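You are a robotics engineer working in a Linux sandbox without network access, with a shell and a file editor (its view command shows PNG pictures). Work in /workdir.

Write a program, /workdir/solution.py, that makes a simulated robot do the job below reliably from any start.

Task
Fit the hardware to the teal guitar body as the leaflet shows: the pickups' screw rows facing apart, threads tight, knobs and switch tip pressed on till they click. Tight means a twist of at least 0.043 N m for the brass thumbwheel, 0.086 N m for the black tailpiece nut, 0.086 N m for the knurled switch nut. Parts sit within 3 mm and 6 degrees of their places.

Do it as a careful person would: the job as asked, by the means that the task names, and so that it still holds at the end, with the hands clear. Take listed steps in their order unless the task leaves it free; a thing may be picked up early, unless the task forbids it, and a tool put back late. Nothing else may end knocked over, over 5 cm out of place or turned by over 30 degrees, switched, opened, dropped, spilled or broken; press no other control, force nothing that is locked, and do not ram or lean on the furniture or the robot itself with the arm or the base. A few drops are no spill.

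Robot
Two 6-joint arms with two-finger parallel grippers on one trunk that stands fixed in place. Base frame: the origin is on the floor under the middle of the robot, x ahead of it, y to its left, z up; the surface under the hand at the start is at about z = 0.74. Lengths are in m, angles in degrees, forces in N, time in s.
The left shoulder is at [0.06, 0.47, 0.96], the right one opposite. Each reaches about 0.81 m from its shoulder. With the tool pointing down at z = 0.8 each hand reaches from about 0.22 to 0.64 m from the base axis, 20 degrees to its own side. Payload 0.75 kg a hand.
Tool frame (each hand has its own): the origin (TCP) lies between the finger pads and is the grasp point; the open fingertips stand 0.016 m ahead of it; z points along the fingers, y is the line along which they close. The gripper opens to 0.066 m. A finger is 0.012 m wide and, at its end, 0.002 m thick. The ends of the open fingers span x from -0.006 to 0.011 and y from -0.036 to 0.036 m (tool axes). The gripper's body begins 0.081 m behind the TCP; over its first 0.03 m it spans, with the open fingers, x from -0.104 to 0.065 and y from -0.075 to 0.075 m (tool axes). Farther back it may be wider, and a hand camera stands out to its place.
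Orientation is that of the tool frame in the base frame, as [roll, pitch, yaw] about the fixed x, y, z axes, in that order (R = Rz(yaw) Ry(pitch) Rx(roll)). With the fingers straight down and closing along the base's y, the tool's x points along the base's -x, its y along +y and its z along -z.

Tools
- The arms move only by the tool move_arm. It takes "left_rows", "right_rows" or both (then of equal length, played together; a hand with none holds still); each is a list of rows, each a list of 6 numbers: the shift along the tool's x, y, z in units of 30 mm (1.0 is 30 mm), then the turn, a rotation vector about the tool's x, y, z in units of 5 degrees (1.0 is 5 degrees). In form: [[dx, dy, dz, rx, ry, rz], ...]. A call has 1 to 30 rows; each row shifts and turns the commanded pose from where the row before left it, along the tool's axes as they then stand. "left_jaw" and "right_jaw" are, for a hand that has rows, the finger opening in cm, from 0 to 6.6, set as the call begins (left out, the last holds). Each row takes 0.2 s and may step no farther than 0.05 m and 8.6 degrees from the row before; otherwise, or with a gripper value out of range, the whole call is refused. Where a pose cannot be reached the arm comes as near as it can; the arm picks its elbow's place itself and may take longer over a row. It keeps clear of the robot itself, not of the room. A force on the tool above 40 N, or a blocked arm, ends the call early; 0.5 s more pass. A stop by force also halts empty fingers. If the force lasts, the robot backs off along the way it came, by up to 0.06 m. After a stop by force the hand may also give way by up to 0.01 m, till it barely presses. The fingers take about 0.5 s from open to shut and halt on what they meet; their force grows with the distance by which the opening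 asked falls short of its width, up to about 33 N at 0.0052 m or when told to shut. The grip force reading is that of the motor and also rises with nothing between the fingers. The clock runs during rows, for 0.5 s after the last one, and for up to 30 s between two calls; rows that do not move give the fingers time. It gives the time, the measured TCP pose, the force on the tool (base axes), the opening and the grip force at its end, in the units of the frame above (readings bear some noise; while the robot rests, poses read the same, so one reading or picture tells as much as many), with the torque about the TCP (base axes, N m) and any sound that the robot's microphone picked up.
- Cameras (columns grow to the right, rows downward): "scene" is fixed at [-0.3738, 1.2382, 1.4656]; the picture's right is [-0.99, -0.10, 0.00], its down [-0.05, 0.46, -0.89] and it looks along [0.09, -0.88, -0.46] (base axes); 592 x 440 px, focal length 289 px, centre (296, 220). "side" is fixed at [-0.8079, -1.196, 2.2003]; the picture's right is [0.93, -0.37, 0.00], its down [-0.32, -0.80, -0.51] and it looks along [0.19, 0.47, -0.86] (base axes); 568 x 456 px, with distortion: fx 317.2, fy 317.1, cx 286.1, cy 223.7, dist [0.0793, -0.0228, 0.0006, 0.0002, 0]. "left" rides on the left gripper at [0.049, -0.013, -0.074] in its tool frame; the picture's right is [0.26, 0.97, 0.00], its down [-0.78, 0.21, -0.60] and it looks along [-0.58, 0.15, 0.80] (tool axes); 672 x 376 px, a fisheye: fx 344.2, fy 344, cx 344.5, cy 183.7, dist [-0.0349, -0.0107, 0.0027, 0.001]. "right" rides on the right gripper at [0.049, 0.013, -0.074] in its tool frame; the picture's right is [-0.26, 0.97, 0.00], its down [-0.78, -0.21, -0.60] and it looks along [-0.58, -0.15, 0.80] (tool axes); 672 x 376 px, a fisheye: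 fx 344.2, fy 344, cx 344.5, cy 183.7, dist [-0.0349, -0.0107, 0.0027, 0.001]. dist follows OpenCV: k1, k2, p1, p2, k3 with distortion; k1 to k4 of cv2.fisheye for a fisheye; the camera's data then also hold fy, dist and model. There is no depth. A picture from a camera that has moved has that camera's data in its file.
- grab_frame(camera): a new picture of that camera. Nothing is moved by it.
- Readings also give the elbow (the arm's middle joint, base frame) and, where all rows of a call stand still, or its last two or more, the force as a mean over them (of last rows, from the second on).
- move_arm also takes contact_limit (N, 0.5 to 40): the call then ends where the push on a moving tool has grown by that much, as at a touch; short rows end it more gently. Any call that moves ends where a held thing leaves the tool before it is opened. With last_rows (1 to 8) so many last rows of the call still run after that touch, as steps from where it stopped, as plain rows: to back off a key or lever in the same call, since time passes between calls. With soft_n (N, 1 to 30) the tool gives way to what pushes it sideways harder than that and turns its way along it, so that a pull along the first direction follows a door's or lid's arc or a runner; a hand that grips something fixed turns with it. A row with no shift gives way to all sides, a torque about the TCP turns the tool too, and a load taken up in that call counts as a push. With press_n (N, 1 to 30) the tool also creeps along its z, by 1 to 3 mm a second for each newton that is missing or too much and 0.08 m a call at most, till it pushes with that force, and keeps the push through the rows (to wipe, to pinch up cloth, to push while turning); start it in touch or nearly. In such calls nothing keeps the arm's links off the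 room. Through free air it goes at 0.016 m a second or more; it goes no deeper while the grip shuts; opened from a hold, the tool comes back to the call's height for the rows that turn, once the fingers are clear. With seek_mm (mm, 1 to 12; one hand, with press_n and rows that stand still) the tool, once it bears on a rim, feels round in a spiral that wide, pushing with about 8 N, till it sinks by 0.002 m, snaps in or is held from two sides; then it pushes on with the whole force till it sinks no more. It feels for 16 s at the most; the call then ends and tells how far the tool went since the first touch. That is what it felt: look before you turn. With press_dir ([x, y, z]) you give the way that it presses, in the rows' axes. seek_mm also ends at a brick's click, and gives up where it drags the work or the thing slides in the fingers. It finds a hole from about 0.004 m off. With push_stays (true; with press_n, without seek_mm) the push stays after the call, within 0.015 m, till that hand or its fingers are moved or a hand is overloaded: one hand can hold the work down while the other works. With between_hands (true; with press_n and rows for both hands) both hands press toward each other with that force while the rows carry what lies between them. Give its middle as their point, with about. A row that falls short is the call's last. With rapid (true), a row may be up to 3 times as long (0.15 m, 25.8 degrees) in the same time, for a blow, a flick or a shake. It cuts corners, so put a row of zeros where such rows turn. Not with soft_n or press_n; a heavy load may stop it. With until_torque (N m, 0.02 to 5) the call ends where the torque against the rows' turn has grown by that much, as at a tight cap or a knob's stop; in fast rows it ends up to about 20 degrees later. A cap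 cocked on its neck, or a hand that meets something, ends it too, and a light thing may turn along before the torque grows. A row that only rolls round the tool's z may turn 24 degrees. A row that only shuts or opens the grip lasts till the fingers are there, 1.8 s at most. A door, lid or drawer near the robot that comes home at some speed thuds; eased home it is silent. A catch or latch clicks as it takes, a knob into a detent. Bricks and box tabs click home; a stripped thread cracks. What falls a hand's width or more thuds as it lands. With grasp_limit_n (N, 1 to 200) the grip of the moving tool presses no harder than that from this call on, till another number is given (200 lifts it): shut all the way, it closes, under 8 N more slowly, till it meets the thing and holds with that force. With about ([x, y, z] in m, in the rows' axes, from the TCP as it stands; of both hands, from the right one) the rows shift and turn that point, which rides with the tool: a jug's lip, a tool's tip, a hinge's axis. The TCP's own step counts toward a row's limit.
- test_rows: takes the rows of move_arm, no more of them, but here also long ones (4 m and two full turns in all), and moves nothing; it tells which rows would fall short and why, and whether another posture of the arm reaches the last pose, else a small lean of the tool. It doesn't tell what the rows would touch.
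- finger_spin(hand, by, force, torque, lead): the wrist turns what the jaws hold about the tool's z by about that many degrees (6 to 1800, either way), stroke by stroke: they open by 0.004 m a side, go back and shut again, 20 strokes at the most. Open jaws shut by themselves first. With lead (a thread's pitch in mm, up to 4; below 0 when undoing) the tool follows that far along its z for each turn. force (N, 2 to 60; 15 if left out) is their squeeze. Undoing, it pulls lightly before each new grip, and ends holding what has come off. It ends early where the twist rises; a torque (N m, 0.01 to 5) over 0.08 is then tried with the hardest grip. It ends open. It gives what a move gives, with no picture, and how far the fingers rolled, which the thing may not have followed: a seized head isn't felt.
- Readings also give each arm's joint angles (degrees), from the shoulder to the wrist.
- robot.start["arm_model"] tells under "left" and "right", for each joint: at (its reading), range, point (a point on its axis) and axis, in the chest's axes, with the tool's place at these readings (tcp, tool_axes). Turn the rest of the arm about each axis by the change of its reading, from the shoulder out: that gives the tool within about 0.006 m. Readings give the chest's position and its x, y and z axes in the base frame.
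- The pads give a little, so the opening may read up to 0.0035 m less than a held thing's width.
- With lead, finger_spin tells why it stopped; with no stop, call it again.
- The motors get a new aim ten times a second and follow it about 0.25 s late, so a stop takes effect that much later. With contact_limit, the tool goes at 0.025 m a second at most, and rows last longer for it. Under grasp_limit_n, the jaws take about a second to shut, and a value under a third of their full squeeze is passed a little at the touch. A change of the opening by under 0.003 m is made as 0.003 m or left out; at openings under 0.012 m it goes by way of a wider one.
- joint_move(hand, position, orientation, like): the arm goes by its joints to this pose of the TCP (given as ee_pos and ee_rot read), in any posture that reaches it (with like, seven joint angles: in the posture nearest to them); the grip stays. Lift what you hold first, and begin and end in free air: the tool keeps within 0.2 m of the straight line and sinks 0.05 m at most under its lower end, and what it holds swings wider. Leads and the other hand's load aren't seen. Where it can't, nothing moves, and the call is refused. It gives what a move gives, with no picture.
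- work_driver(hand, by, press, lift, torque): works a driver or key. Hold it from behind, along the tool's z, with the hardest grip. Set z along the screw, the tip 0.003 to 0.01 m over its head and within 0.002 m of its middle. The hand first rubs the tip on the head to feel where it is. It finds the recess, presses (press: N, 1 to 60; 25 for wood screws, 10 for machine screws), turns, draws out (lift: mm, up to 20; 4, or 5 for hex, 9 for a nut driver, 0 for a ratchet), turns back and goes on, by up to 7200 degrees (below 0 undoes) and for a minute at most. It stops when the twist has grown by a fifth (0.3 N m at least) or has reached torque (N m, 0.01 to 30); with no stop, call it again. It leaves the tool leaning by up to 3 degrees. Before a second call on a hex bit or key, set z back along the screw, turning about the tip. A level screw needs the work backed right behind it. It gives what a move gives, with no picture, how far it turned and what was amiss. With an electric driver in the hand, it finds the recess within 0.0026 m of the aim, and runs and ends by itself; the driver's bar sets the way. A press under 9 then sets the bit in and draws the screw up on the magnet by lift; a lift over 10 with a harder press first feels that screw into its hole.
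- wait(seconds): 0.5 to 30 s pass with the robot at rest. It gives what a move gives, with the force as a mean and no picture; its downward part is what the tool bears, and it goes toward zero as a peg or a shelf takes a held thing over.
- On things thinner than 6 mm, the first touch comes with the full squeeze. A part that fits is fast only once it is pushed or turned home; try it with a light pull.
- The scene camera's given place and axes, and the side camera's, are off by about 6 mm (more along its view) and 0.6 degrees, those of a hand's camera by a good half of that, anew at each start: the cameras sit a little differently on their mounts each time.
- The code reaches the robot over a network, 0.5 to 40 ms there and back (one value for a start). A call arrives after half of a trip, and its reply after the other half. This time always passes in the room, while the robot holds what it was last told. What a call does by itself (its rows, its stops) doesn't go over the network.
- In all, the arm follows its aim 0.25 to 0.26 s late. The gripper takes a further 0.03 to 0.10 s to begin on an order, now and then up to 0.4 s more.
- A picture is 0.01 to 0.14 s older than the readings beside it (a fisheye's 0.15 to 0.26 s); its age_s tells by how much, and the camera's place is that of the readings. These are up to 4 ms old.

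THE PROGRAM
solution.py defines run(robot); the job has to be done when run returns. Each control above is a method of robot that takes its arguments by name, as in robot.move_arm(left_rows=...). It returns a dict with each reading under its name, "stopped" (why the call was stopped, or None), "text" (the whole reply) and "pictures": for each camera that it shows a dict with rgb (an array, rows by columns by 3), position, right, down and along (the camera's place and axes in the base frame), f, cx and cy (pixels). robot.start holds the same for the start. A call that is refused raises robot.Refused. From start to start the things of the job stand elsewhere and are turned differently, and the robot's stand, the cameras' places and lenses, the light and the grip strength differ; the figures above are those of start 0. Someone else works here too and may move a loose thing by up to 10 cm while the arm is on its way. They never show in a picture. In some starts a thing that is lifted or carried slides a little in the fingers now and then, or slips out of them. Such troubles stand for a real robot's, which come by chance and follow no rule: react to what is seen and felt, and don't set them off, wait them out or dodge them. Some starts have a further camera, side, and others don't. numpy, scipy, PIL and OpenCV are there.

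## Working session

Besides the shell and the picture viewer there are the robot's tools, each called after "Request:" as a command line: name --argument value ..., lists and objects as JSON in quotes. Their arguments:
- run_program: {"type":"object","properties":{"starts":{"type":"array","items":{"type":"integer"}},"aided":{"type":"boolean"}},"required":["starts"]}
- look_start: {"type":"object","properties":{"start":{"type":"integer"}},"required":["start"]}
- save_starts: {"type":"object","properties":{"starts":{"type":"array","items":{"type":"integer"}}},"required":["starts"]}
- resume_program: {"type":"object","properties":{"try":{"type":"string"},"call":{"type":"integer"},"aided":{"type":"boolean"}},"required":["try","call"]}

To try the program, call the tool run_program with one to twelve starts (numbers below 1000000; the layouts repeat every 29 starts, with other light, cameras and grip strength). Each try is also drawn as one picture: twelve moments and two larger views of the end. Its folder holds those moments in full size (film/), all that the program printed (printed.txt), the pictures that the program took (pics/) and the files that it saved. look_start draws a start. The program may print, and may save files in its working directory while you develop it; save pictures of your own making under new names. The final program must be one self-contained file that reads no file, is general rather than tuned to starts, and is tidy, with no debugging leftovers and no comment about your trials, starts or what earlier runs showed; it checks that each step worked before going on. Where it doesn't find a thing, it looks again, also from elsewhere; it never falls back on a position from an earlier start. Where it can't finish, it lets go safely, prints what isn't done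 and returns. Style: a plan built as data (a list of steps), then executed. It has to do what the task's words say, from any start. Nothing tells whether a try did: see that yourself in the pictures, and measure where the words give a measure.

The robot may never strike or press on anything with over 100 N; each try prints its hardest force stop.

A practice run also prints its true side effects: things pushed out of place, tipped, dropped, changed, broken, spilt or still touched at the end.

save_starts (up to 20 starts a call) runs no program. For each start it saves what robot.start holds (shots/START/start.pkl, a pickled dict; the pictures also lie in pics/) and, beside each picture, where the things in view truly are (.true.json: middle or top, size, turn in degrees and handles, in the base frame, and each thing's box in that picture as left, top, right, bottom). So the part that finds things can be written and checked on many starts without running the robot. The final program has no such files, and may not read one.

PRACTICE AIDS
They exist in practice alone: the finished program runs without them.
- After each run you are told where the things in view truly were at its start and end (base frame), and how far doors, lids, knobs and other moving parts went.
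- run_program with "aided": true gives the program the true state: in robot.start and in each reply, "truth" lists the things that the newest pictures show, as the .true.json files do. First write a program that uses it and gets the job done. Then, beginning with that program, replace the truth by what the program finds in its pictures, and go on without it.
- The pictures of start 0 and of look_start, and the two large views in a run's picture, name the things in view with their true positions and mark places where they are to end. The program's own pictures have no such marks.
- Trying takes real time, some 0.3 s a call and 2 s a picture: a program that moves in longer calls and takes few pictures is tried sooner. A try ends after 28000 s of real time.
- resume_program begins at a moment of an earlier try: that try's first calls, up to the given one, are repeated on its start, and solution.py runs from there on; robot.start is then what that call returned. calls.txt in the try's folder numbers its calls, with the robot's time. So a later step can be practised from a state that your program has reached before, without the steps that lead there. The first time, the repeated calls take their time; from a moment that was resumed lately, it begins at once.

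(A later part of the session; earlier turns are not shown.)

```bash
cd /workdir && ls dev dev/src && wc -l dev/src/* && cat dev/go.sh dev/final.sh dev/nr.py dev/S.sh
```

```text
dev:
L.sh
S.sh
V.pkl
V2.pkl
al.py
arm1.py
b1.py
cal1.py
cal2.py
cam.py
d1.py
d2.py
d3.py
d4.py
d5.py
e1.py
e2.py
explore_base.py
final.sh
final_038.py
fing.py
gba.py
gba2.py
geo.py
go.sh
groups.pk
hooks.py
idj.py
idj2.py
idj3.py
kin.py
kin0.py
lay.py
leafposes.txt
leafrect.py
lib.py
m.json
mc.py
mc2.py
mk.sh
mont.py
nr.py
p1.py
p2.py
p3.py
p4.py
par.sh
pl.py
plan_leaf.py
q1.py
q2.py
src
src_020
src_023
src_024
src_025
src_027
src_029
src_030
src_032
src_035
src_037
src_038
st.py
sub.py
t1.py
t10.py
t2.py
t3.py
t4.py
t5.py
t6.py
t7.py
t8.py
t9.py
u1.py
u2.py
u3.py
u4.py
u5.py
u6.py
v.py
w.py
w1.py
w2.py
w3.py
w4.py
w5.py
w6.py
w7.py
w8.py
x1.py
x2.py
x3.py
x4.py
x5.py
x6.py
x7.py
xt.py
y1.py
y2.py
y3.py

dev/src:
a_geom.py
b_arm.py
c_vision.py
d_body.py
e_parts.py
f_search.py
g_plan.py
h_shop.py
i_hands.py
j_fit.py
k_plan.py
    96 dev/src/a_geom.py
   269 dev/src/b_arm.py
   229 dev/src/c_vision.py
   126 dev/src/d_body.py
   171 dev/src/e_parts.py
   110 dev/src/f_search.py
   204 dev/src/g_plan.py
   265 dev/src/h_shop.py
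   207 dev/src/i_hands.py
   280 dev/src/j_fit.py
    61 dev/src/k_plan.py
  2018 total
#!/bin/bash
# go.sh TODO-dict [resume-file] [experiment]
cd /workdir; echo "TODO=$1;RESUME='$2';EXPERIMENT='$3'" > /tmp/cfg.py; dev/mk.sh dev/hooks.py /tmp/cfg.py dev/x7.py
#!/bin/bash
cd /workdir; cat dev/src/*.py | grep -v '  # dev$' | python3 -c "
import sys,re
s=sys.stdin.read();s=re.sub(r'\n{4,}','\n\n\n',s).rstrip()+'\n';open('solution.py','w').write(s)"
python3 - <<'P'
import ast,builtins,re
s=open('/workdir/solution.py').read();t=ast.parse(s)
print(len(s.splitlines()),'lines; longest',max(map(len,s.splitlines())))
print('leftovers',re.findall(r'\b(?:log|note|keep|state|open)\(.*|# dev',s))
defined=set(dir(builtins));used=set();attrs=set();defs=[]
for n in ast.walk(t):
    if isinstance(n,(ast.FunctionDef,ast.ClassDef)):defined.add(n.name);defs.append(n.name)
    elif isinstance(n,ast.arg):defined.add(n.arg)
    elif isinstance(n,ast.alias):defined.add((n.asname or n.name).split('.')[0]);defs.append((n.asname or n.name))
    elif isinstance(n,ast.ExceptHandler) and n.name:defined.add(n.name)
    elif isinstance(n,ast.Name):(used if isinstance(n.ctx,ast.Load) else defined).add(n.id)
    elif isinstance(n,ast.Attribute) and isinstance(n.ctx,ast.Load):attrs.add(n.attr)
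print('undefined',used-defined)
print('unused defs',[d for d in defs if d not in used|attrs and not d.startswith('__')])
print('unused globals',[x.id for n in t.body if isinstance(n,ast.Assign) for y in n.targets for x in ast.walk(y) if isinstance(x,ast.Name) and x.id not in used])
for f in ast.walk(t):
    if isinstance(f,ast.FunctionDef):
        st={n.id for n in ast.walk(f) if isinstance(n,ast.Name) and isinstance(n.ctx,ast.Store)}|{a.arg for a in f.args.args}
        ld={n.id for n in ast.walk(f) if isinstance(n,ast.Name) and isinstance(n.ctx,ast.Load)}
        if st-ld-{'_','self'}:print('unused in',f.name,st-ld-{'_','self'})
P
exec(open('/workdir/dev/lib.py').read())
key=lambda k:k.name if not k.righted else key(k.righted[0])+'L'
KINDS_={key(k):k for k in [*globals().copy().values(),*sum(ATTITUDES.values(),[])] if isinstance(k,Kind)}
def shop_of(f):
    st=load('/workdir/runs/010_start0/001l_cal.pkl')['read'];s=Fitter(Fake(st),[x.kind for x in PLAN]);d=load(f)
    s.body=d['body'];s.spots=d.get('spots',[])
    for a,v in zip(s.arms,d['arms']):a.__dict__.update(v)
    s.things=[Thing(**{**t,'kind':KINDS_[t['kind']]}) for t in d['things']];return s
def plan(s,i,t=None):
    import time;step=PLAN[i];t=t or s.loose(step.kind);w='%s (%.0f,%.0f) %.0f: '%(key(t.kind),*t.pose[:2,3],bearing(t.pose[:2,0]));t0=time.time()
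    try:
        for n in range(7):
            leg=route(s.arms,s.relief(t),s.body,t,raised(s.body@s.seat_of(step),step.floor),step.care,s.vacant(t))
            if leg.arm is None:raise Trouble
            G=leg.start@leg.approach;e=leg.ends[leg.end];E=e@leg.grasp
            w+='%s%s%.0f>%.0f(%.0f) '%(leg.arm.name[0].upper(),'*'*(not np.allclose(leg.grasp,leg.approach)),180-tilt(G),(180-tilt(E))*np.sign(-E[2,0]),leg.cost);t.pose=e;t.aboard=e[2,3]>770
            if leg.last and t.kind.righted:t.pose=e@t.kind.righted[1];t.kind=t.kind.righted[0]
            elif leg.last:break
    except Trouble:w+='FAIL'
    return w+' %.0fs'%(time.time()-t0)
#!/bin/bash
# S.sh run step [drop-pattern]
awk -v s="$2" '/^STEP/{on=($2==s)} on' /workdir/runs/$1/log.txt | sed -E 's/(left|right) joints allow[^]]*\]( \| )?//;s/stops so far[^|]*(\| )?//' | grep -v '>> *$' | grep -v "${3:-      steer}" | sed 's/  */ /g;s/\[ /[/g;s/ \]/]/g;s/; the commanded.*//' | cut -c1-170
```

```bash
cd /workdir && cat dev/src/i_*.py
```

```text
# ---------------------------------------------------------------- handling

class Handler(Workshop):
    """Picks parts up, carries them and puts them down. Places are poses in the body's frame."""

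    def inspect(self, arm, thing, tool):
        """Looks at a part from a little behind a pose of the tool; returns the part's pose as this arm sees it."""
        arm.travel(arm.within_reach(tool @ shift(x=15, z=-55)), jaw=OPEN, rest=1)
        picture = self.look(arm)
        if thing.aboard:
            self.locate_body(picture, thing.pose[:3, 3])
        found = fit_lying(self.view_of(picture, thing), thing.kind, thing.pose, (20, 14, 8, 5, 3, 2), thing.sure)
        note('inspect', picture, thing.kind, thing.pose, found)  # dev
        if found.quality < 0.5:
            self.misses.append(Thing(thing.kind, thing.pose))
            raise Trouble(f"the {thing.kind.name} is not where it was")
        thing.pose = raised(found.pose, thing.pose[2, 3] - found.pose[2, 3])
        return found.pose

    def pick(self, thing, leg, seen):
        """Takes a part that was seen at a pose; a round one is taken anew if it has slid off the middle of the pads."""
        arm, kind = leg.arm, thing.kind
        tool, relief = seen @ leg.approach, self.relief(thing)
        across = abs(leg.approach[0, 1]) if kind.period else 1.0
        span = (kind.width + 14 * np.sqrt(max(1 - across ** 2, 0))) / across
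        gap = next((span + spare for spare in (16, 12) if relief.clearance(raised(tool, 2), span + spare + 4) > 0), span + 8)
        above = tool @ shift(z=kind.grip - kind.height - 5)
        arm.move(above, jaw=gap, step=12)
        arm.settle(above, across=1.5, height=4, tries=2)
        thing.source = inverse(self.body) @ seen
        for attempt in range(3):
            arm.settle(tool, across=1.0, height=0.7, tries=6)
            log('    at', offset(tool, arm.tool), state(arm))  # dev
            if arm.miss(tool)[2] < min(kind.grip, 0) - 2.5:
                arm.balks.append(tool)
                raise Trouble(f"the fingers did not get around the {kind.name}")
            if kind.grip == 0:
                arm.steer(arm.miss(tool) - 1.2 * UP)
            thing.held = thing.taken = shift(*(inverse(arm.tool) @ tool)[:3, 3] * [1, 0, 1]) @ inverse(leg.grasp)
            arm.set_jaw(0, 5)
            log('    shut', offset(tool, arm.tool), state(arm))  # dev
            self.check_grip(arm, thing)
            if kind.period or attempt == 2 or not self.see_held(self.look(arm), thing):
                return
            slid = (thing.held[0, 3] - inverse(leg.grasp)[0, 3]) / np.hypot(*tool[:2, 0])
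            if abs(slid) < 2.5:
                return
            tool = pose(np.r_[arm.tool[:2, 3] + slid * unit(tool[:2, 0]), tool[2, 3]], tool[:3, :3])
            arm.set_jaw(kind.width + 8, 3)

    def see_held(self, picture, thing):
        """Finds how a part lies in the fingers; tells whether it was seen there."""
        found = fit_held(picture, thing.kind, picture.tool @ thing.taken)
        note('in hand', picture, thing.kind, picture.tool @ thing.taken, found, picture.tool)  # dev
        if found.quality > 0.4:
            thing.held = inverse(picture.tool) @ found.pose
        return found.quality > 0.4

    def gripping(self, arm, kind):
        return kind.width - 5 < arm.gap < kind.width + 4

    def check_grip(self, arm, thing):
        if not self.gripping(arm, thing.kind):
            raise Trouble(f"the {thing.kind.name} is not in the fingers")

    def hang(self, thing):
        return max(apply(thing.held, thing.kind.corners)[:, 2].max(), FINGERTIP)

    def hover(self, arm, thing, place, height, hosts=()):
        """Carries a part to some height over a place, and sees how it lies in the fingers."""
        arm.travel(arm.within_reach(self.holding_at(thing, place, height)), self.hang(thing), rest=1)
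        self.check_grip(arm, thing)
        picture = self.look(arm)
        thing.pose = picture.tool @ thing.held
        if place[2, 3] > -30:
            self.locate_body(picture, (self.body @ place)[:3, 3], hosts)
        return self.see_held(picture, thing)

    def beside(self, arm, thing, place):
        """The easiest place next to another over which a held part leaves that one in the camera's sight."""
        tool = self.holding_at(thing, place, 0)
        ways = [turn(z=bearing(tool[:3, 0]) + angle)[:3, 0] * -27 for angle in (0, 45, -45, 70, -70)]
        return inverse(self.body) @ shift(*min(ways, key=lambda way: arm.solve(shift(*way) @ tool)[1])) @ self.body @ place

    def holding_at(self, thing, place, height):
        """The pose of the tool that holds a part at some height over a place."""
        return raised(self.body @ place, height) @ inverse(thing.held)

    def height(self, arm, thing, place):
        return (arm.tool @ thing.held)[2, 3] - (self.body @ place)[2, 3]

    def let_go(self, arm, thing, place):
        arm.set_jaw(thing.kind.width + 7, 3)
        thing.held, thing.pose, thing.aboard = None, self.body @ place, place[2, 3] > -30

    def back_off(self, arm, thing, proud=0.0):
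        """Draws the open fingers off a part, which may stand proud of its place."""
        top = np.vstack(thing.solids)[:, 2].max() + proud
        rise = max(top + 6 - apply(arm.tool, PAD)[:, 2].min(), 3)
        arm.move(arm.within_reach(arm.tool @ shift(z=rise / arm.tool[2, 2])), step=5)

    def put_down(self, arm, thing, place):
        self.hover(arm, thing, place, 12)
        arm.move(arm.within_reach(self.holding_at(thing, place, 4)), step=6)
        arm.settle(self.holding_at(thing, place, -0.5), across=3, height=0.8, tries=3)
        log('    put', offset(self.body @ place, arm.tool @ thing.held), state(arm))  # dev
        self.check_grip(arm, thing)
        landed = pose((arm.tool @ thing.held)[:3, 3] - UP * self.height(arm, thing, place), (self.body @ place)[:3, :3])
        self.let_go(arm, thing, inverse(self.body) @ landed)
        self.back_off(arm, thing)

    def shove(self, arm, start, way, lag):
        """Sets the nearly shut fingers down at a pose and draws them along a way, unless they fall behind by lag."""
        arm.travel(arm.within_reach(raised(start, 20)), jaw=9)
        arm.settle(start, across=1.5, height=0.7, tries=5)
        for share in np.linspace(0, 1, int(np.linalg.norm(way) / 6) + 2)[1:]:
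            goal = shift(*share * way) @ start
            arm.settle(goal, across=2.5, height=1.2, tries=2)
            log('    shove', -arm.miss(goal), state(arm))  # dev
            if np.hypot(*arm.miss(goal)[:2]) > lag:
                break
        arm.move(arm.within_reach(shift(*-4 * unit(way)) @ arm.tool), arm.within_reach(raised(arm.tool, 20)), step=6)

    def fingertip_at(self, arm, point, headings):
        """The easiest pose, of those with some headings, in which the ends of the fingers come down to a point."""
        options = np.array([arm.within_reach(tool_pose(point + FINGERTIP * UP, heading)) for heading in headings])
        tool = options[arm.effort(options).argmin()]
        return shift(*point - np.r_[apply(tool, [3.5, 0, FINGERTIP])[:2], apply(tool, finger_points(9))[:, 2].min()]) @ tool

    def ease_down(self, thing):
        """Where the switch plate leans steeply on a rail, pushes it down until the fingers can get at its middle."""
        arm = self.nearer_arm(thing.pose[:3, 3])
        self.take_turn(arm)
        for height in (3.5, 1.5, None):
            point = thing.pose[:3, 3]
            seen = self.inspect(arm, thing, arm.within_reach(tool_pose(point + 15 * UP, bearing(point - arm.shoulder))))
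            thing.pose = raised(thing.pose, TABLE - np.vstack(thing.solids)[:, 2].min())
            if tilt(seen) < 8:
                return
            downhill = bearing(seen[:2, 2])
            reach = max(RAILS / np.tan(np.radians(tilt(seen))) - thing.kind.radius * seen[2, 2], 0)
            rail = shift(*seen[:2, 3], TABLE) @ turn(z=downhill) @ shift(-reach - 4)
            if tilt(seen) < 19 or height is None:
                return self.things.append(Thing(RAIL, rail))
            start = apply(rail, [reach - 23, 0, RAILS + height + seen[2, 3] - thing.pose[2, 3]])
            self.shove(arm, self.fingertip_at(arm, start, (downhill, downhill + 180)), (23 - reach) * rail[:3, 0], 4)
            thing.pose = rail @ shift(14, 0, 5) @ turn(y=17)

    def draw_near(self, seat):
        """Swings the neck end of the body toward the robot, with the fingers in the neck pocket, until a seat is within easy reach."""
        arm, left = self.arms[1], 60 - self.drawn
        way = min(1.07 * (np.hypot(*((self.body @ seat)[:3, 3] - arm.shoulder)[:2]) - 598), left)
        if way > 12:
            self.take_turn(arm)
            self.look_at(apply(self.body, [130, 0, 0]), 0)
            start = self.fingertip_at(arm, apply(self.body, [178, -14, -9]), [bearing(self.body[:2, 1])])
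            self.drawn += way
            self.shove(arm, start, -(way + 10) * self.body[:3, 1], 7)
            angle = np.degrees((-24 - apply(inverse(self.body), arm.tool[:3, 3])[1]) / 273)
            self.move_body(self.body @ shift(-95) @ turn(z=-max(angle, 0)) @ shift(95))
            self.look_at(apply(self.body, [100, 0, 0]), 0)

    def bring(self, thing, seat, step):
        """Takes a part in the hand that can fit it, if need be by way of spare places; returns the arm and the place."""
        if thing.kind is PLATE and tilt(thing.pose) > 10 and not thing.aboard:
            self.ease_down(thing)
        for _ in range(10):
            leg = route(self.arms, self.relief(thing), self.body, thing, raised(self.body @ seat, step.floor), step.care,
                        self.vacant(thing))
            arm, body, kind = leg.arm, self.body, thing.kind
            if arm is None:
                self.misses.append(Thing(kind, thing.pose))
                raise Trouble(f"no arm can bring the {kind.name} to its place")
            log('  leg', arm.name, 'last' if leg.last else 'relay', 'cost %.1f lean %.0f' % (leg.cost, 180 - tilt(leg.start @ leg.approach)), state(arm))  # dev
            self.take_turn(arm)
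            seen = nearest_alike(kind, self.inspect(arm, thing, leg.start @ leg.approach), leg.start)
            if thing.kind is not kind or abs(offset(leg.start, seen)[[0, 1, 5]]).max() > 12 or np.isinf(arm.effort(seen @ leg.approach, 0)):
                continue
            self.pick(thing, leg, seen)
            final = leg.last and not thing.kind.righted
            tools = self.body @ inverse(body) @ leg.ends @ leg.grasp
            costs = efforts(arm, self.relief(thing), tools, thing.kind.width + 5, final * step.care) + leg.extras
            place = inverse(body) @ leg.ends[costs.argmin() if np.isfinite(costs.min()) else leg.end]
            if final:
                return arm, raised(place, -step.floor)
            self.put_down(arm, thing, place)
            if leg.last:
                thing.kind, frame = thing.kind.righted
                thing.pose, thing.sure = thing.pose @ frame, thing.kind.righted is not None
        raise Trouble(f"the {thing.kind.name} could not be brought to its place")

    def free_hand(self):
        """Puts a held part back where it was taken from, and lifts the hand clear of everything."""
        arm, thing = self.busy, next((thing for thing in self.things if thing.held is not None), None)
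        arm.anchor()
        for _ in range(2):
            if thing and thing.held is not None and self.gripping(arm, thing.kind):
                with contextlib.suppress(*MISHAPS):
                    self.put_down(arm, thing, thing.source)
        if thing and thing.held is not None:
            thing.pose, thing.held = arm.tool @ thing.held, None
        if arm.gap < OPEN - 3 and arm.reply[arm.name + "_finger_force"] > 4:
            arm.set_jaw(arm.gap + 9, 3)
        if arm.tool[2, 3] < CRUISE + FINGERTIP - 3:
            arm.move(arm.within_reach(raised(arm.tool, CRUISE + FINGERTIP - arm.tool[2, 3])), step=8)
```

```bash
cd /workdir && cat dev/src/a_*.py dev/src/b_*.py
```

```text
"""Fits the hardware to the teal guitar body in the order of the leaflet.

Lengths are in millimetres, angles in degrees, poses are 4x4 matrices.
"""
import contextlib
import functools
import itertools
import re
from dataclasses import dataclass, replace

import cv2
import numpy as np
from scipy import ndimage
from scipy.optimize import least_squares
from scipy.spatial.transform import Rotation

TABLE = 740.0
UP = np.array([0.0, 0.0, 1.0])


class Trouble(Exception):
    """A step did not work out; it may on another try."""


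class Hopeless(Exception):
    """The job cannot be finished."""


MISHAPS = (Trouble, ValueError, LookupError, cv2.error)     # a bad picture or pose can also upset the arithmetic


# ---------------------------------------------------------------- poses

def pose(point=(0, 0, 0), axes=np.eye(3)):
    result = np.eye(4)
    result[:3, :3], result[:3, 3] = axes, point
    return result


def shift(x=0.0, y=0.0, z=0.0):
    return pose((x, y, z))


def turn(x=0.0, y=0.0, z=0.0):
    return pose(axes=cv2.Rodrigues(np.radians(np.array([x, y, z], float)))[0])


def nudge(six):
    return shift(*six[:3]) @ turn(*six[3:])


def inverse(a):
    return pose(-a[:3, :3].T @ a[:3, 3], a[:3, :3].T)


def offset(a, b):
    """Shift and rotation vector that lead from a to b, in the axes of a."""
    step = inverse(a) @ b
    return np.r_[step[:3, 3], Rotation.from_matrix(step[:3, :3]).as_rotvec(degrees=True)]


def apply(a, points):
    return np.asarray(points, float) @ a[:3, :3].T + a[:3, 3]


def unit(v):
    return v / (np.linalg.norm(v, axis=-1, keepdims=True) + 1e-12)


def bearing(v):
    return np.degrees(np.arctan2(v[1], v[0]))


def wrap(angle, period=360.0):
    return (angle + period / 2) % period - period / 2


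def apart(a, b):
    """Horizontal distance between two poses."""
    return np.hypot(*(a[:2, 3] - b[:2, 3]))


def tilt(a):
    return np.degrees(np.arccos(np.clip(a[2, 2], -1, 1)))


def raised(a, height):
    return shift(z=height) @ a


def tool_pose(point, heading, lean=0.0, toward=None):
    """Fingers down, camera looking along heading, the tips swung by lean toward a bearing."""
    toward = heading if toward is None else toward
    return shift(*point) @ turn(z=toward) @ turn(y=-lean) @ turn(z=heading - toward) @ turn(y=180)


# ---------------------------------------------------------------- arms

JOINT_RANGE = np.array([[-100, 100], [-95, 68], [15, 172], [-100, 100], [18, 120], [-165, 165]])
UPPER_ARM, FOREARM, HAND = np.array([59.55, 0.0, 300.0]), 300.0, 199.8
GIVE = np.array([0.32, 0.53, 0.32, 0.6, 0.82, 0.74])    # degrees per N m
REACH = 596.0
DECK = np.array([140.0, 831.0])     # x and z of the front edge of the robot's own deck
HULL = np.array([[3, 28, -66, 94], [3, -28, -66, 94], [-105, 0, -128, 60], [0, 0, -200, 40]])    # balls on the hand that keep off it
FINGERTIP = 16.0
OPEN = 66.0
CRUISE = 836.0


class Arm:
    """One arm: its kinematics, its calibration and its soft, sticky joints."""

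    def __init__(self, robot, name):
        self.robot, self.name = robot, name
        self.side = -1 if name == "left" else 1
        self.shoulder = np.array([60.0, -470.0 * self.side, 960.0])
        self.zero = np.zeros(6)
        self.base = np.zeros(3)
        self.tint = np.ones(3)
        along = unit(np.array([-0.578, -0.154 * self.side, 0.801]))
        right = unit(np.array([-0.2588 * self.side, 0.9659, 0.0]))
        down = unit(np.cross(along, right))
        self.mount = pose((49, 13 * self.side, -74), np.c_[np.cross(down, along), down, along])
        self.clicked = False
        self.balks = []     # poses that the tool failed to get to
        self.read(robot.start)
        self.sense = np.zeros(6)
        self.aim = self.felt_aim()

    def links(self, q):
        upper = shift(*self.shoulder) @ turn(z=self.side * q[0]) @ turn(y=q[1])
        fore = upper @ shift(*UPPER_ARM) @ turn(y=q[2])
        wrist = fore @ shift(z=FOREARM) @ turn(z=self.side * q[3])
        return upper, fore, wrist, wrist @ turn(y=q[4]) @ turn(z=self.side * q[5]) @ shift(z=HAND)

    def forward(self, q):
        return self.links(q)[3]

    def backward(self, tool):
        """Joint angles for a pose or an array of poses, and the distance from shoulder to wrist that it needs."""
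        wrist = tool[..., :3, 3] - HAND * tool[..., :3, 2] - self.shoulder
        span, upper = np.linalg.norm(wrist, axis=-1), np.linalg.norm(UPPER_ARM)
        bend = np.arccos(np.clip((span ** 2 - upper ** 2 - FOREARM ** 2) / (2 * upper * FOREARM), -1, 0.9995))
        swing = np.arctan2(wrist[..., 1], wrist[..., 0])
        rise = np.arccos(wrist[..., 2] / span) - np.arctan2(FOREARM * np.sin(bend), upper + FOREARM * np.cos(bend))
        kink = np.arctan2(UPPER_ARM[0], UPPER_ARM[2])
        across = np.stack([-np.sin(swing), np.cos(swing), 0 * swing], -1)
        ahead = np.stack([np.cos(swing) * np.sin(rise + bend), np.sin(swing) * np.sin(rise + bend), np.cos(rise + bend)], -1)
        rest = np.stack([np.cross(across, ahead), across, ahead], -2) @ tool[..., :3, :3]
        angles = [self.side * swing, rise - kink, bend + kink, self.side * np.arctan2(rest[..., 1, 2], rest[..., 0, 2]),
                  np.arccos(np.clip(rest[..., 2, 2], -1, 1)), self.side * np.arctan2(rest[..., 2, 1], -rest[..., 2, 0])]
        return np.degrees(np.stack(angles, -1)), span

    def solve(self, tool):
        """Motor angles that truly put the tool at a pose."""
        q, span = self.backward(shift(*-self.base) @ tool)
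        return q - self.zero, span

    def effort(self, tools, headroom=25):
        """How awkward each of an array of poses is; infinite where the arm cannot work."""
        q, span = self.solve(tools)
        span = np.maximum(span, self.solve(raised(tools, headroom))[1])
        lean = np.degrees(np.arccos(np.clip(-tools[..., 2, 2], -1, 1)))
        cost = (lean / 20) ** 2 + (np.maximum(span - 565, 0) / 20) ** 2 + 0.6 * (q[..., 5] / 160) ** 2
        able = (span < REACH) & (lean < 52) & (q > JOINT_RANGE[:, 0]).all(-1) & (q < JOINT_RANGE[:, 1]).all(-1)
        ahead, over = (tools[..., axis, :3] @ HULL[:, :3].T + tools[..., axis, 3:] - edge for axis, edge in zip((0, 2), DECK))
        able &= (np.hypot(np.maximum(ahead, 0), np.maximum(over, 0)) > HULL[:, 3]).all(-1) & (ahead[..., -1] > HULL[-1, 3])
        for balk in self.balks:
            cost = cost + 6 * (abs(tools - balk)[..., :3, :] < [0.15, 0.15, 0.15, 8]).all((-1, -2))
        return np.where(able, cost, np.inf)

    def correct(self, joints, reading):
        return shift(*self.base) @ self.forward(joints + self.zero) @ inverse(self.forward(joints)) @ reading

    def read(self, reply):
        self.reply = reply
        axes = Rotation.from_euler("xyz", reply[self.name + "_ee_rot"], degrees=True).as_matrix()
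        self.reading = pose(np.array(reply[self.name + "_ee_pos"]) * 1000, axes)
        self.joints = np.delete(np.array(reply[self.name + "_joint angles"], float), 2)
        finer = self.backward(self.reading)[0]
        if abs(finer - self.joints).max() < 0.25:
            self.joints = (finer + self.joints) / 2
        self.gap = reply[self.name + "_finger_gap"] * 1000
        for sound in re.findall(r"\b(snap|click|pop)\b", " ".join(re.findall(r"heard: .*", reply.get("text", "")))):
            self.clicked = sound != "pop"
        return reply

    @property
    def tool(self):
        return self.correct(self.joints, self.reading)

    @property
    def push(self):
        return self.reply[self.name + "_contact_force"][2]

    def slopes(self, q):
        """Shift and turn of the tool, in the base's axes, for a degree of each joint."""
        upper, fore, wrist, tool = self.links(q)
        axes = np.array([self.side * UP, upper[:3, 1], fore[:3, 1], self.side * wrist[:3, 2], wrist[:3, 1], self.side * tool[:3, 2]])
        pivots = np.array([link[:3, 3] for link in (upper, upper, fore, wrist, wrist, wrist)])
        return np.c_[np.radians(np.cross(axes, tool[:3, 3] - pivots)), axes].T

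    def weight(self, q):
        """The torque that the arm's weight puts on each joint."""
        upper, fore, wrist, tool = self.links(q)
        masses = [(0.8, apply(upper, UPPER_ARM * 0.65)), (0.75, apply(fore, [0, 0, 165])), (1.1, apply(tool, [0, 0, -110]))]
        load = np.zeros(6)
        for joint, link, axis in ((1, upper, upper[:3, 1]), (2, fore, fore[:3, 1]), (3, wrist, self.side * wrist[:3, 2]),
                                  (4, wrist, wrist[:3, 1])):
            lever = sum(mass * (centre - link[:3, 3]) for mass, centre in masses[min(joint - 1, 2):])
            load[joint] = 0.00981 * (axis[1] * lever[0] - axis[0] * lever[1])
        return load

    def slack(self, q):
        """How far each joint sags under the arm's weight, and how far it sticks."""
        load = self.weight(q)
        return load * [0, 0.16, 0.085, 0.4, 0.2, 0], [0.19, 0.36, 0.47, 0.17, 0.22, 0.2] + abs(load) * [0, 0.088, 0, 0, 0, 0]

    def torques(self):
        """What each motor gives beyond holding the arm up."""
        force = np.array(self.reply.get(self.name + "_mean force", self.reply[self.name + "_contact_force"]))
        moment = self.reply[self.name + "_moment"] - np.cross(HAND / 1000 * self.reading[:3, 2], force)
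        torques = -np.r_[np.degrees(force) / 1000, moment] @ self.slopes(self.joints)
        return torques + self.weight(self.joints) * [0, 0.076, 0.041, 0, 0, 0]

    def felt_aim(self):
        return self.joints - self.slack(self.joints)[0] + self.torques() * GIVE

    def play(self, rows, **options):
        try:
            return self.read(self.robot.move_arm(**{self.name + "_rows": rows}, **options))["stopped"]
        except self.robot.Refused as refusal:
            return f"refused: {refusal}"

    def rows(self, first, last):
        """The rows that lead from one set of joint aims to another."""
        step, swing = offset(self.forward(first), self.forward(last)), abs(last - first)
        if swing[5] < 23 and not swing[:5].any() or max(np.linalg.norm(step[:3]) / 48, np.linalg.norm(step[3:]) / 8.5, swing.max() / 12) < 1:
            return [(step / [30, 30, 30, 5, 5, 5]).round(7).tolist()]
        return self.rows(first, (first + last) / 2) + self.rows((first + last) / 2, last)

    def send(self, aims, jaw=None, free=True, **options):
        """Plays a list of joint aims; returns the reason if the robot stopped early."""
        rows, start = [], self.joints
        for aim in aims:
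            rows += self.rows(self.aim, aim)
            self.sense = np.where(abs(aim - self.aim) > 0.01, np.sign(aim - self.aim), self.sense)
            self.aim = aim
        if jaw is not None:
            options[self.name + "_jaw"] = float(np.clip(jaw, 0, OPEN)) / 10
        for first in range(0, len(rows), 30):
            stopped = self.play(rows[first:first + 30], **options)
            if stopped:
                self.anchor()
                return stopped
        sag, stick = self.slack(self.joints)
        lead, moved = self.aim + sag - self.joints, self.joints - start
        if free:
            slid = (moved * self.sense > 0.25) & (lead * self.sense > 0)
            lead = np.clip(np.where(slid, (lead + self.sense * stick) / 2, lead), -stick, stick)
        self.aim = self.joints - sag + lead + [0.12, 0.15, 0.5, 0.3, 0.35, 0.1] * (self.torques() * GIVE - lead)
        return None

    def anchor(self):
        """Rests a moment and finds the motors' aims anew from their torques."""
        self.play([[0] * 6] * 3)
        self.aim = self.felt_aim()

    def bear(self, force, rows=6):
        """Pushes straight down with a force, without letting the hand tip; 0 lets up again."""
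        sag, stick = self.slack(self.joints)
        torques = -force * np.degrees(self.slopes(self.joints)[2]) / 1000
        goal = self.joints - sag + torques * GIVE + np.clip(torques, -1, 1) * stick
        return self.send(list(np.linspace(self.aim, goal, rows + 1)[1:]), free=False)

    def follow(self, path, jaw=None, rest=0, **options):
        """Leads the joints along a list of motor angles, making up for sag and stiction."""
        last, aims = self.joints, [self.aim]
        for q in path:
            sag, stick = self.slack(q)
            held = np.clip(aims[-1], q - sag - stick, q - sag + stick)
            aim = np.where(abs(q - last) > 0.03, q - sag + np.sign(q - last) * stick, held)
            aim[2] = max(aim[2], 13.0)
            aims.append(aim)
            last = q
        return self.send(aims[1:] + aims[-1:] * rest, jaw, **options)

    def shifted(self, way):
        return self.backward(shift(*way) @ self.forward(self.aim))[0]

    def steer(self, way, rows=2, **options):
        """A fine move. The command is only shifted, never turned, since the robot takes turns in coarse steps."""
        slopes, (sag, stick) = self.slopes(self.joints), self.slack(self.joints)
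        lead, shares = self.aim + sag - self.joints, np.linalg.pinv(slopes, 1e-4)[:, :3]

        def misfit(command):
            beyond = np.outer([1, -1], lead + shares @ command) - stick
            outcome = slopes @ ([0.06, -0.06] @ np.logaddexp(0, beyond / 0.06))
            return np.r_[(outcome - np.r_[way, 0, 0, 0]) * [1, 1, 0.45, 0.4, 0.4, 0.4], 0.02 * (command - way)]

        outward = np.r_[unit((self.reading[:3, 3] - self.shoulder)[:2]), 0]
        starts = [way + across * outward + down * UP for across in (-2, 2) for down in (0, 8 * np.sign(way[2]))]
        command = min((least_squares(misfit, start, max_nfev=12) for start in starts), key=lambda result: result.cost).x
        return self.send([self.shifted(command * (row + 1) / rows) for row in range(rows)], **options)

    def line(self, start, goal, step):
        """Motor angles along a straight line of the tool's point."""
        first, last = self.solve(start)[0], self.solve(goal)[0]
        way = goal[:3, 3] - start[:3, 3]
        count = int(max(np.linalg.norm(way) / step, abs(last - first)[3:].sum() / 7.5)) + 1
        return [self.solve(pose(start[:3, 3] + way * share, self.forward(first + (last - first) * share + self.zero)[:3, :3]))[0]
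                for share in np.linspace(0, 1, count + 1)[1:]]

    def move(self, *goals, step=20.0, **options):
        poses = [self.tool, *goals]
        return self.follow([q for a, b in zip(poses, poses[1:]) for q in self.line(a, b, step)], **options)

    def miss(self, goal):
        return goal[:3, 3] - self.tool[:3, 3]

    def settle(self, goal, across=0.4, height=1.5, tries=4):
        """Steers until the tool's point is at a pose within the given margins, unless something is in the way below."""
        lost = 0.0
        for _ in range(tries):
            way = self.miss(goal)
            if np.hypot(*way[:2]) < across and abs(way[2]) < height or lost > 11:
                break
            if self.steer(way, rows=max(2, int(np.linalg.norm(way) / 3))):
                break
            log('      steer', -self.miss(goal).round(2))  # dev
            lost = lost - self.miss(goal)[2] if self.miss(goal)[2] < 0.6 * min(way[2], -2) else 0.0

    def within_reach(self, tool):
        """The same point, with the tool leaning more if the wrist could not get there."""
        toward = bearing(tool[:3, 3] - self.shoulder)
        swing = turn(z=toward) @ turn(y=-1) @ turn(z=-toward)
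        for _ in range(50):
            if self.solve(tool)[1] < REACH:
                break
            tool = pose(tool[:3, 3], (swing @ tool)[:3, :3])
        return tool

    def travel(self, goal, hang=FINGERTIP, **options):
        """Up, across and down to a pose; hang is how far the fingers or their load reach below the tool's point."""
        here, level = self.tool, CRUISE + hang
        via = [self.within_reach(raised(a, level - a[2, 3])) for a in (here, goal) if a[2, 3] < level - 3]
        path = [q for a, b in zip([here] + via, via + [goal]) for q in self.line(a, b, 14 if apart(a, b) < 5 else 32)]
        stopped = self.follow(path, **options)
        if stopped:
            raise Trouble(f"the {self.name} arm was stopped on its way: {stopped}")

    def park(self):
        spot = tool_pose((300, -430 * self.side, 930), 0)
        if apart(self.tool, spot) > 15:
            self.travel(spot)

    def set_jaw(self, gap, rows=2, **options):
        self.send([self.aim] * rows, gap, **options)

    def roll(self, angle, wait, pace=22, **options):
        """Turns the last joint alone by pace a row, after some rows at rest that give the fingers time."""
        angles = np.linspace(self.aim[5], angle, int(abs(angle - self.aim[5]) / pace) + 2)[1:]
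        return self.send([self.aim] * wait + [np.r_[self.aim[:5], each] for each in angles], **options)
```

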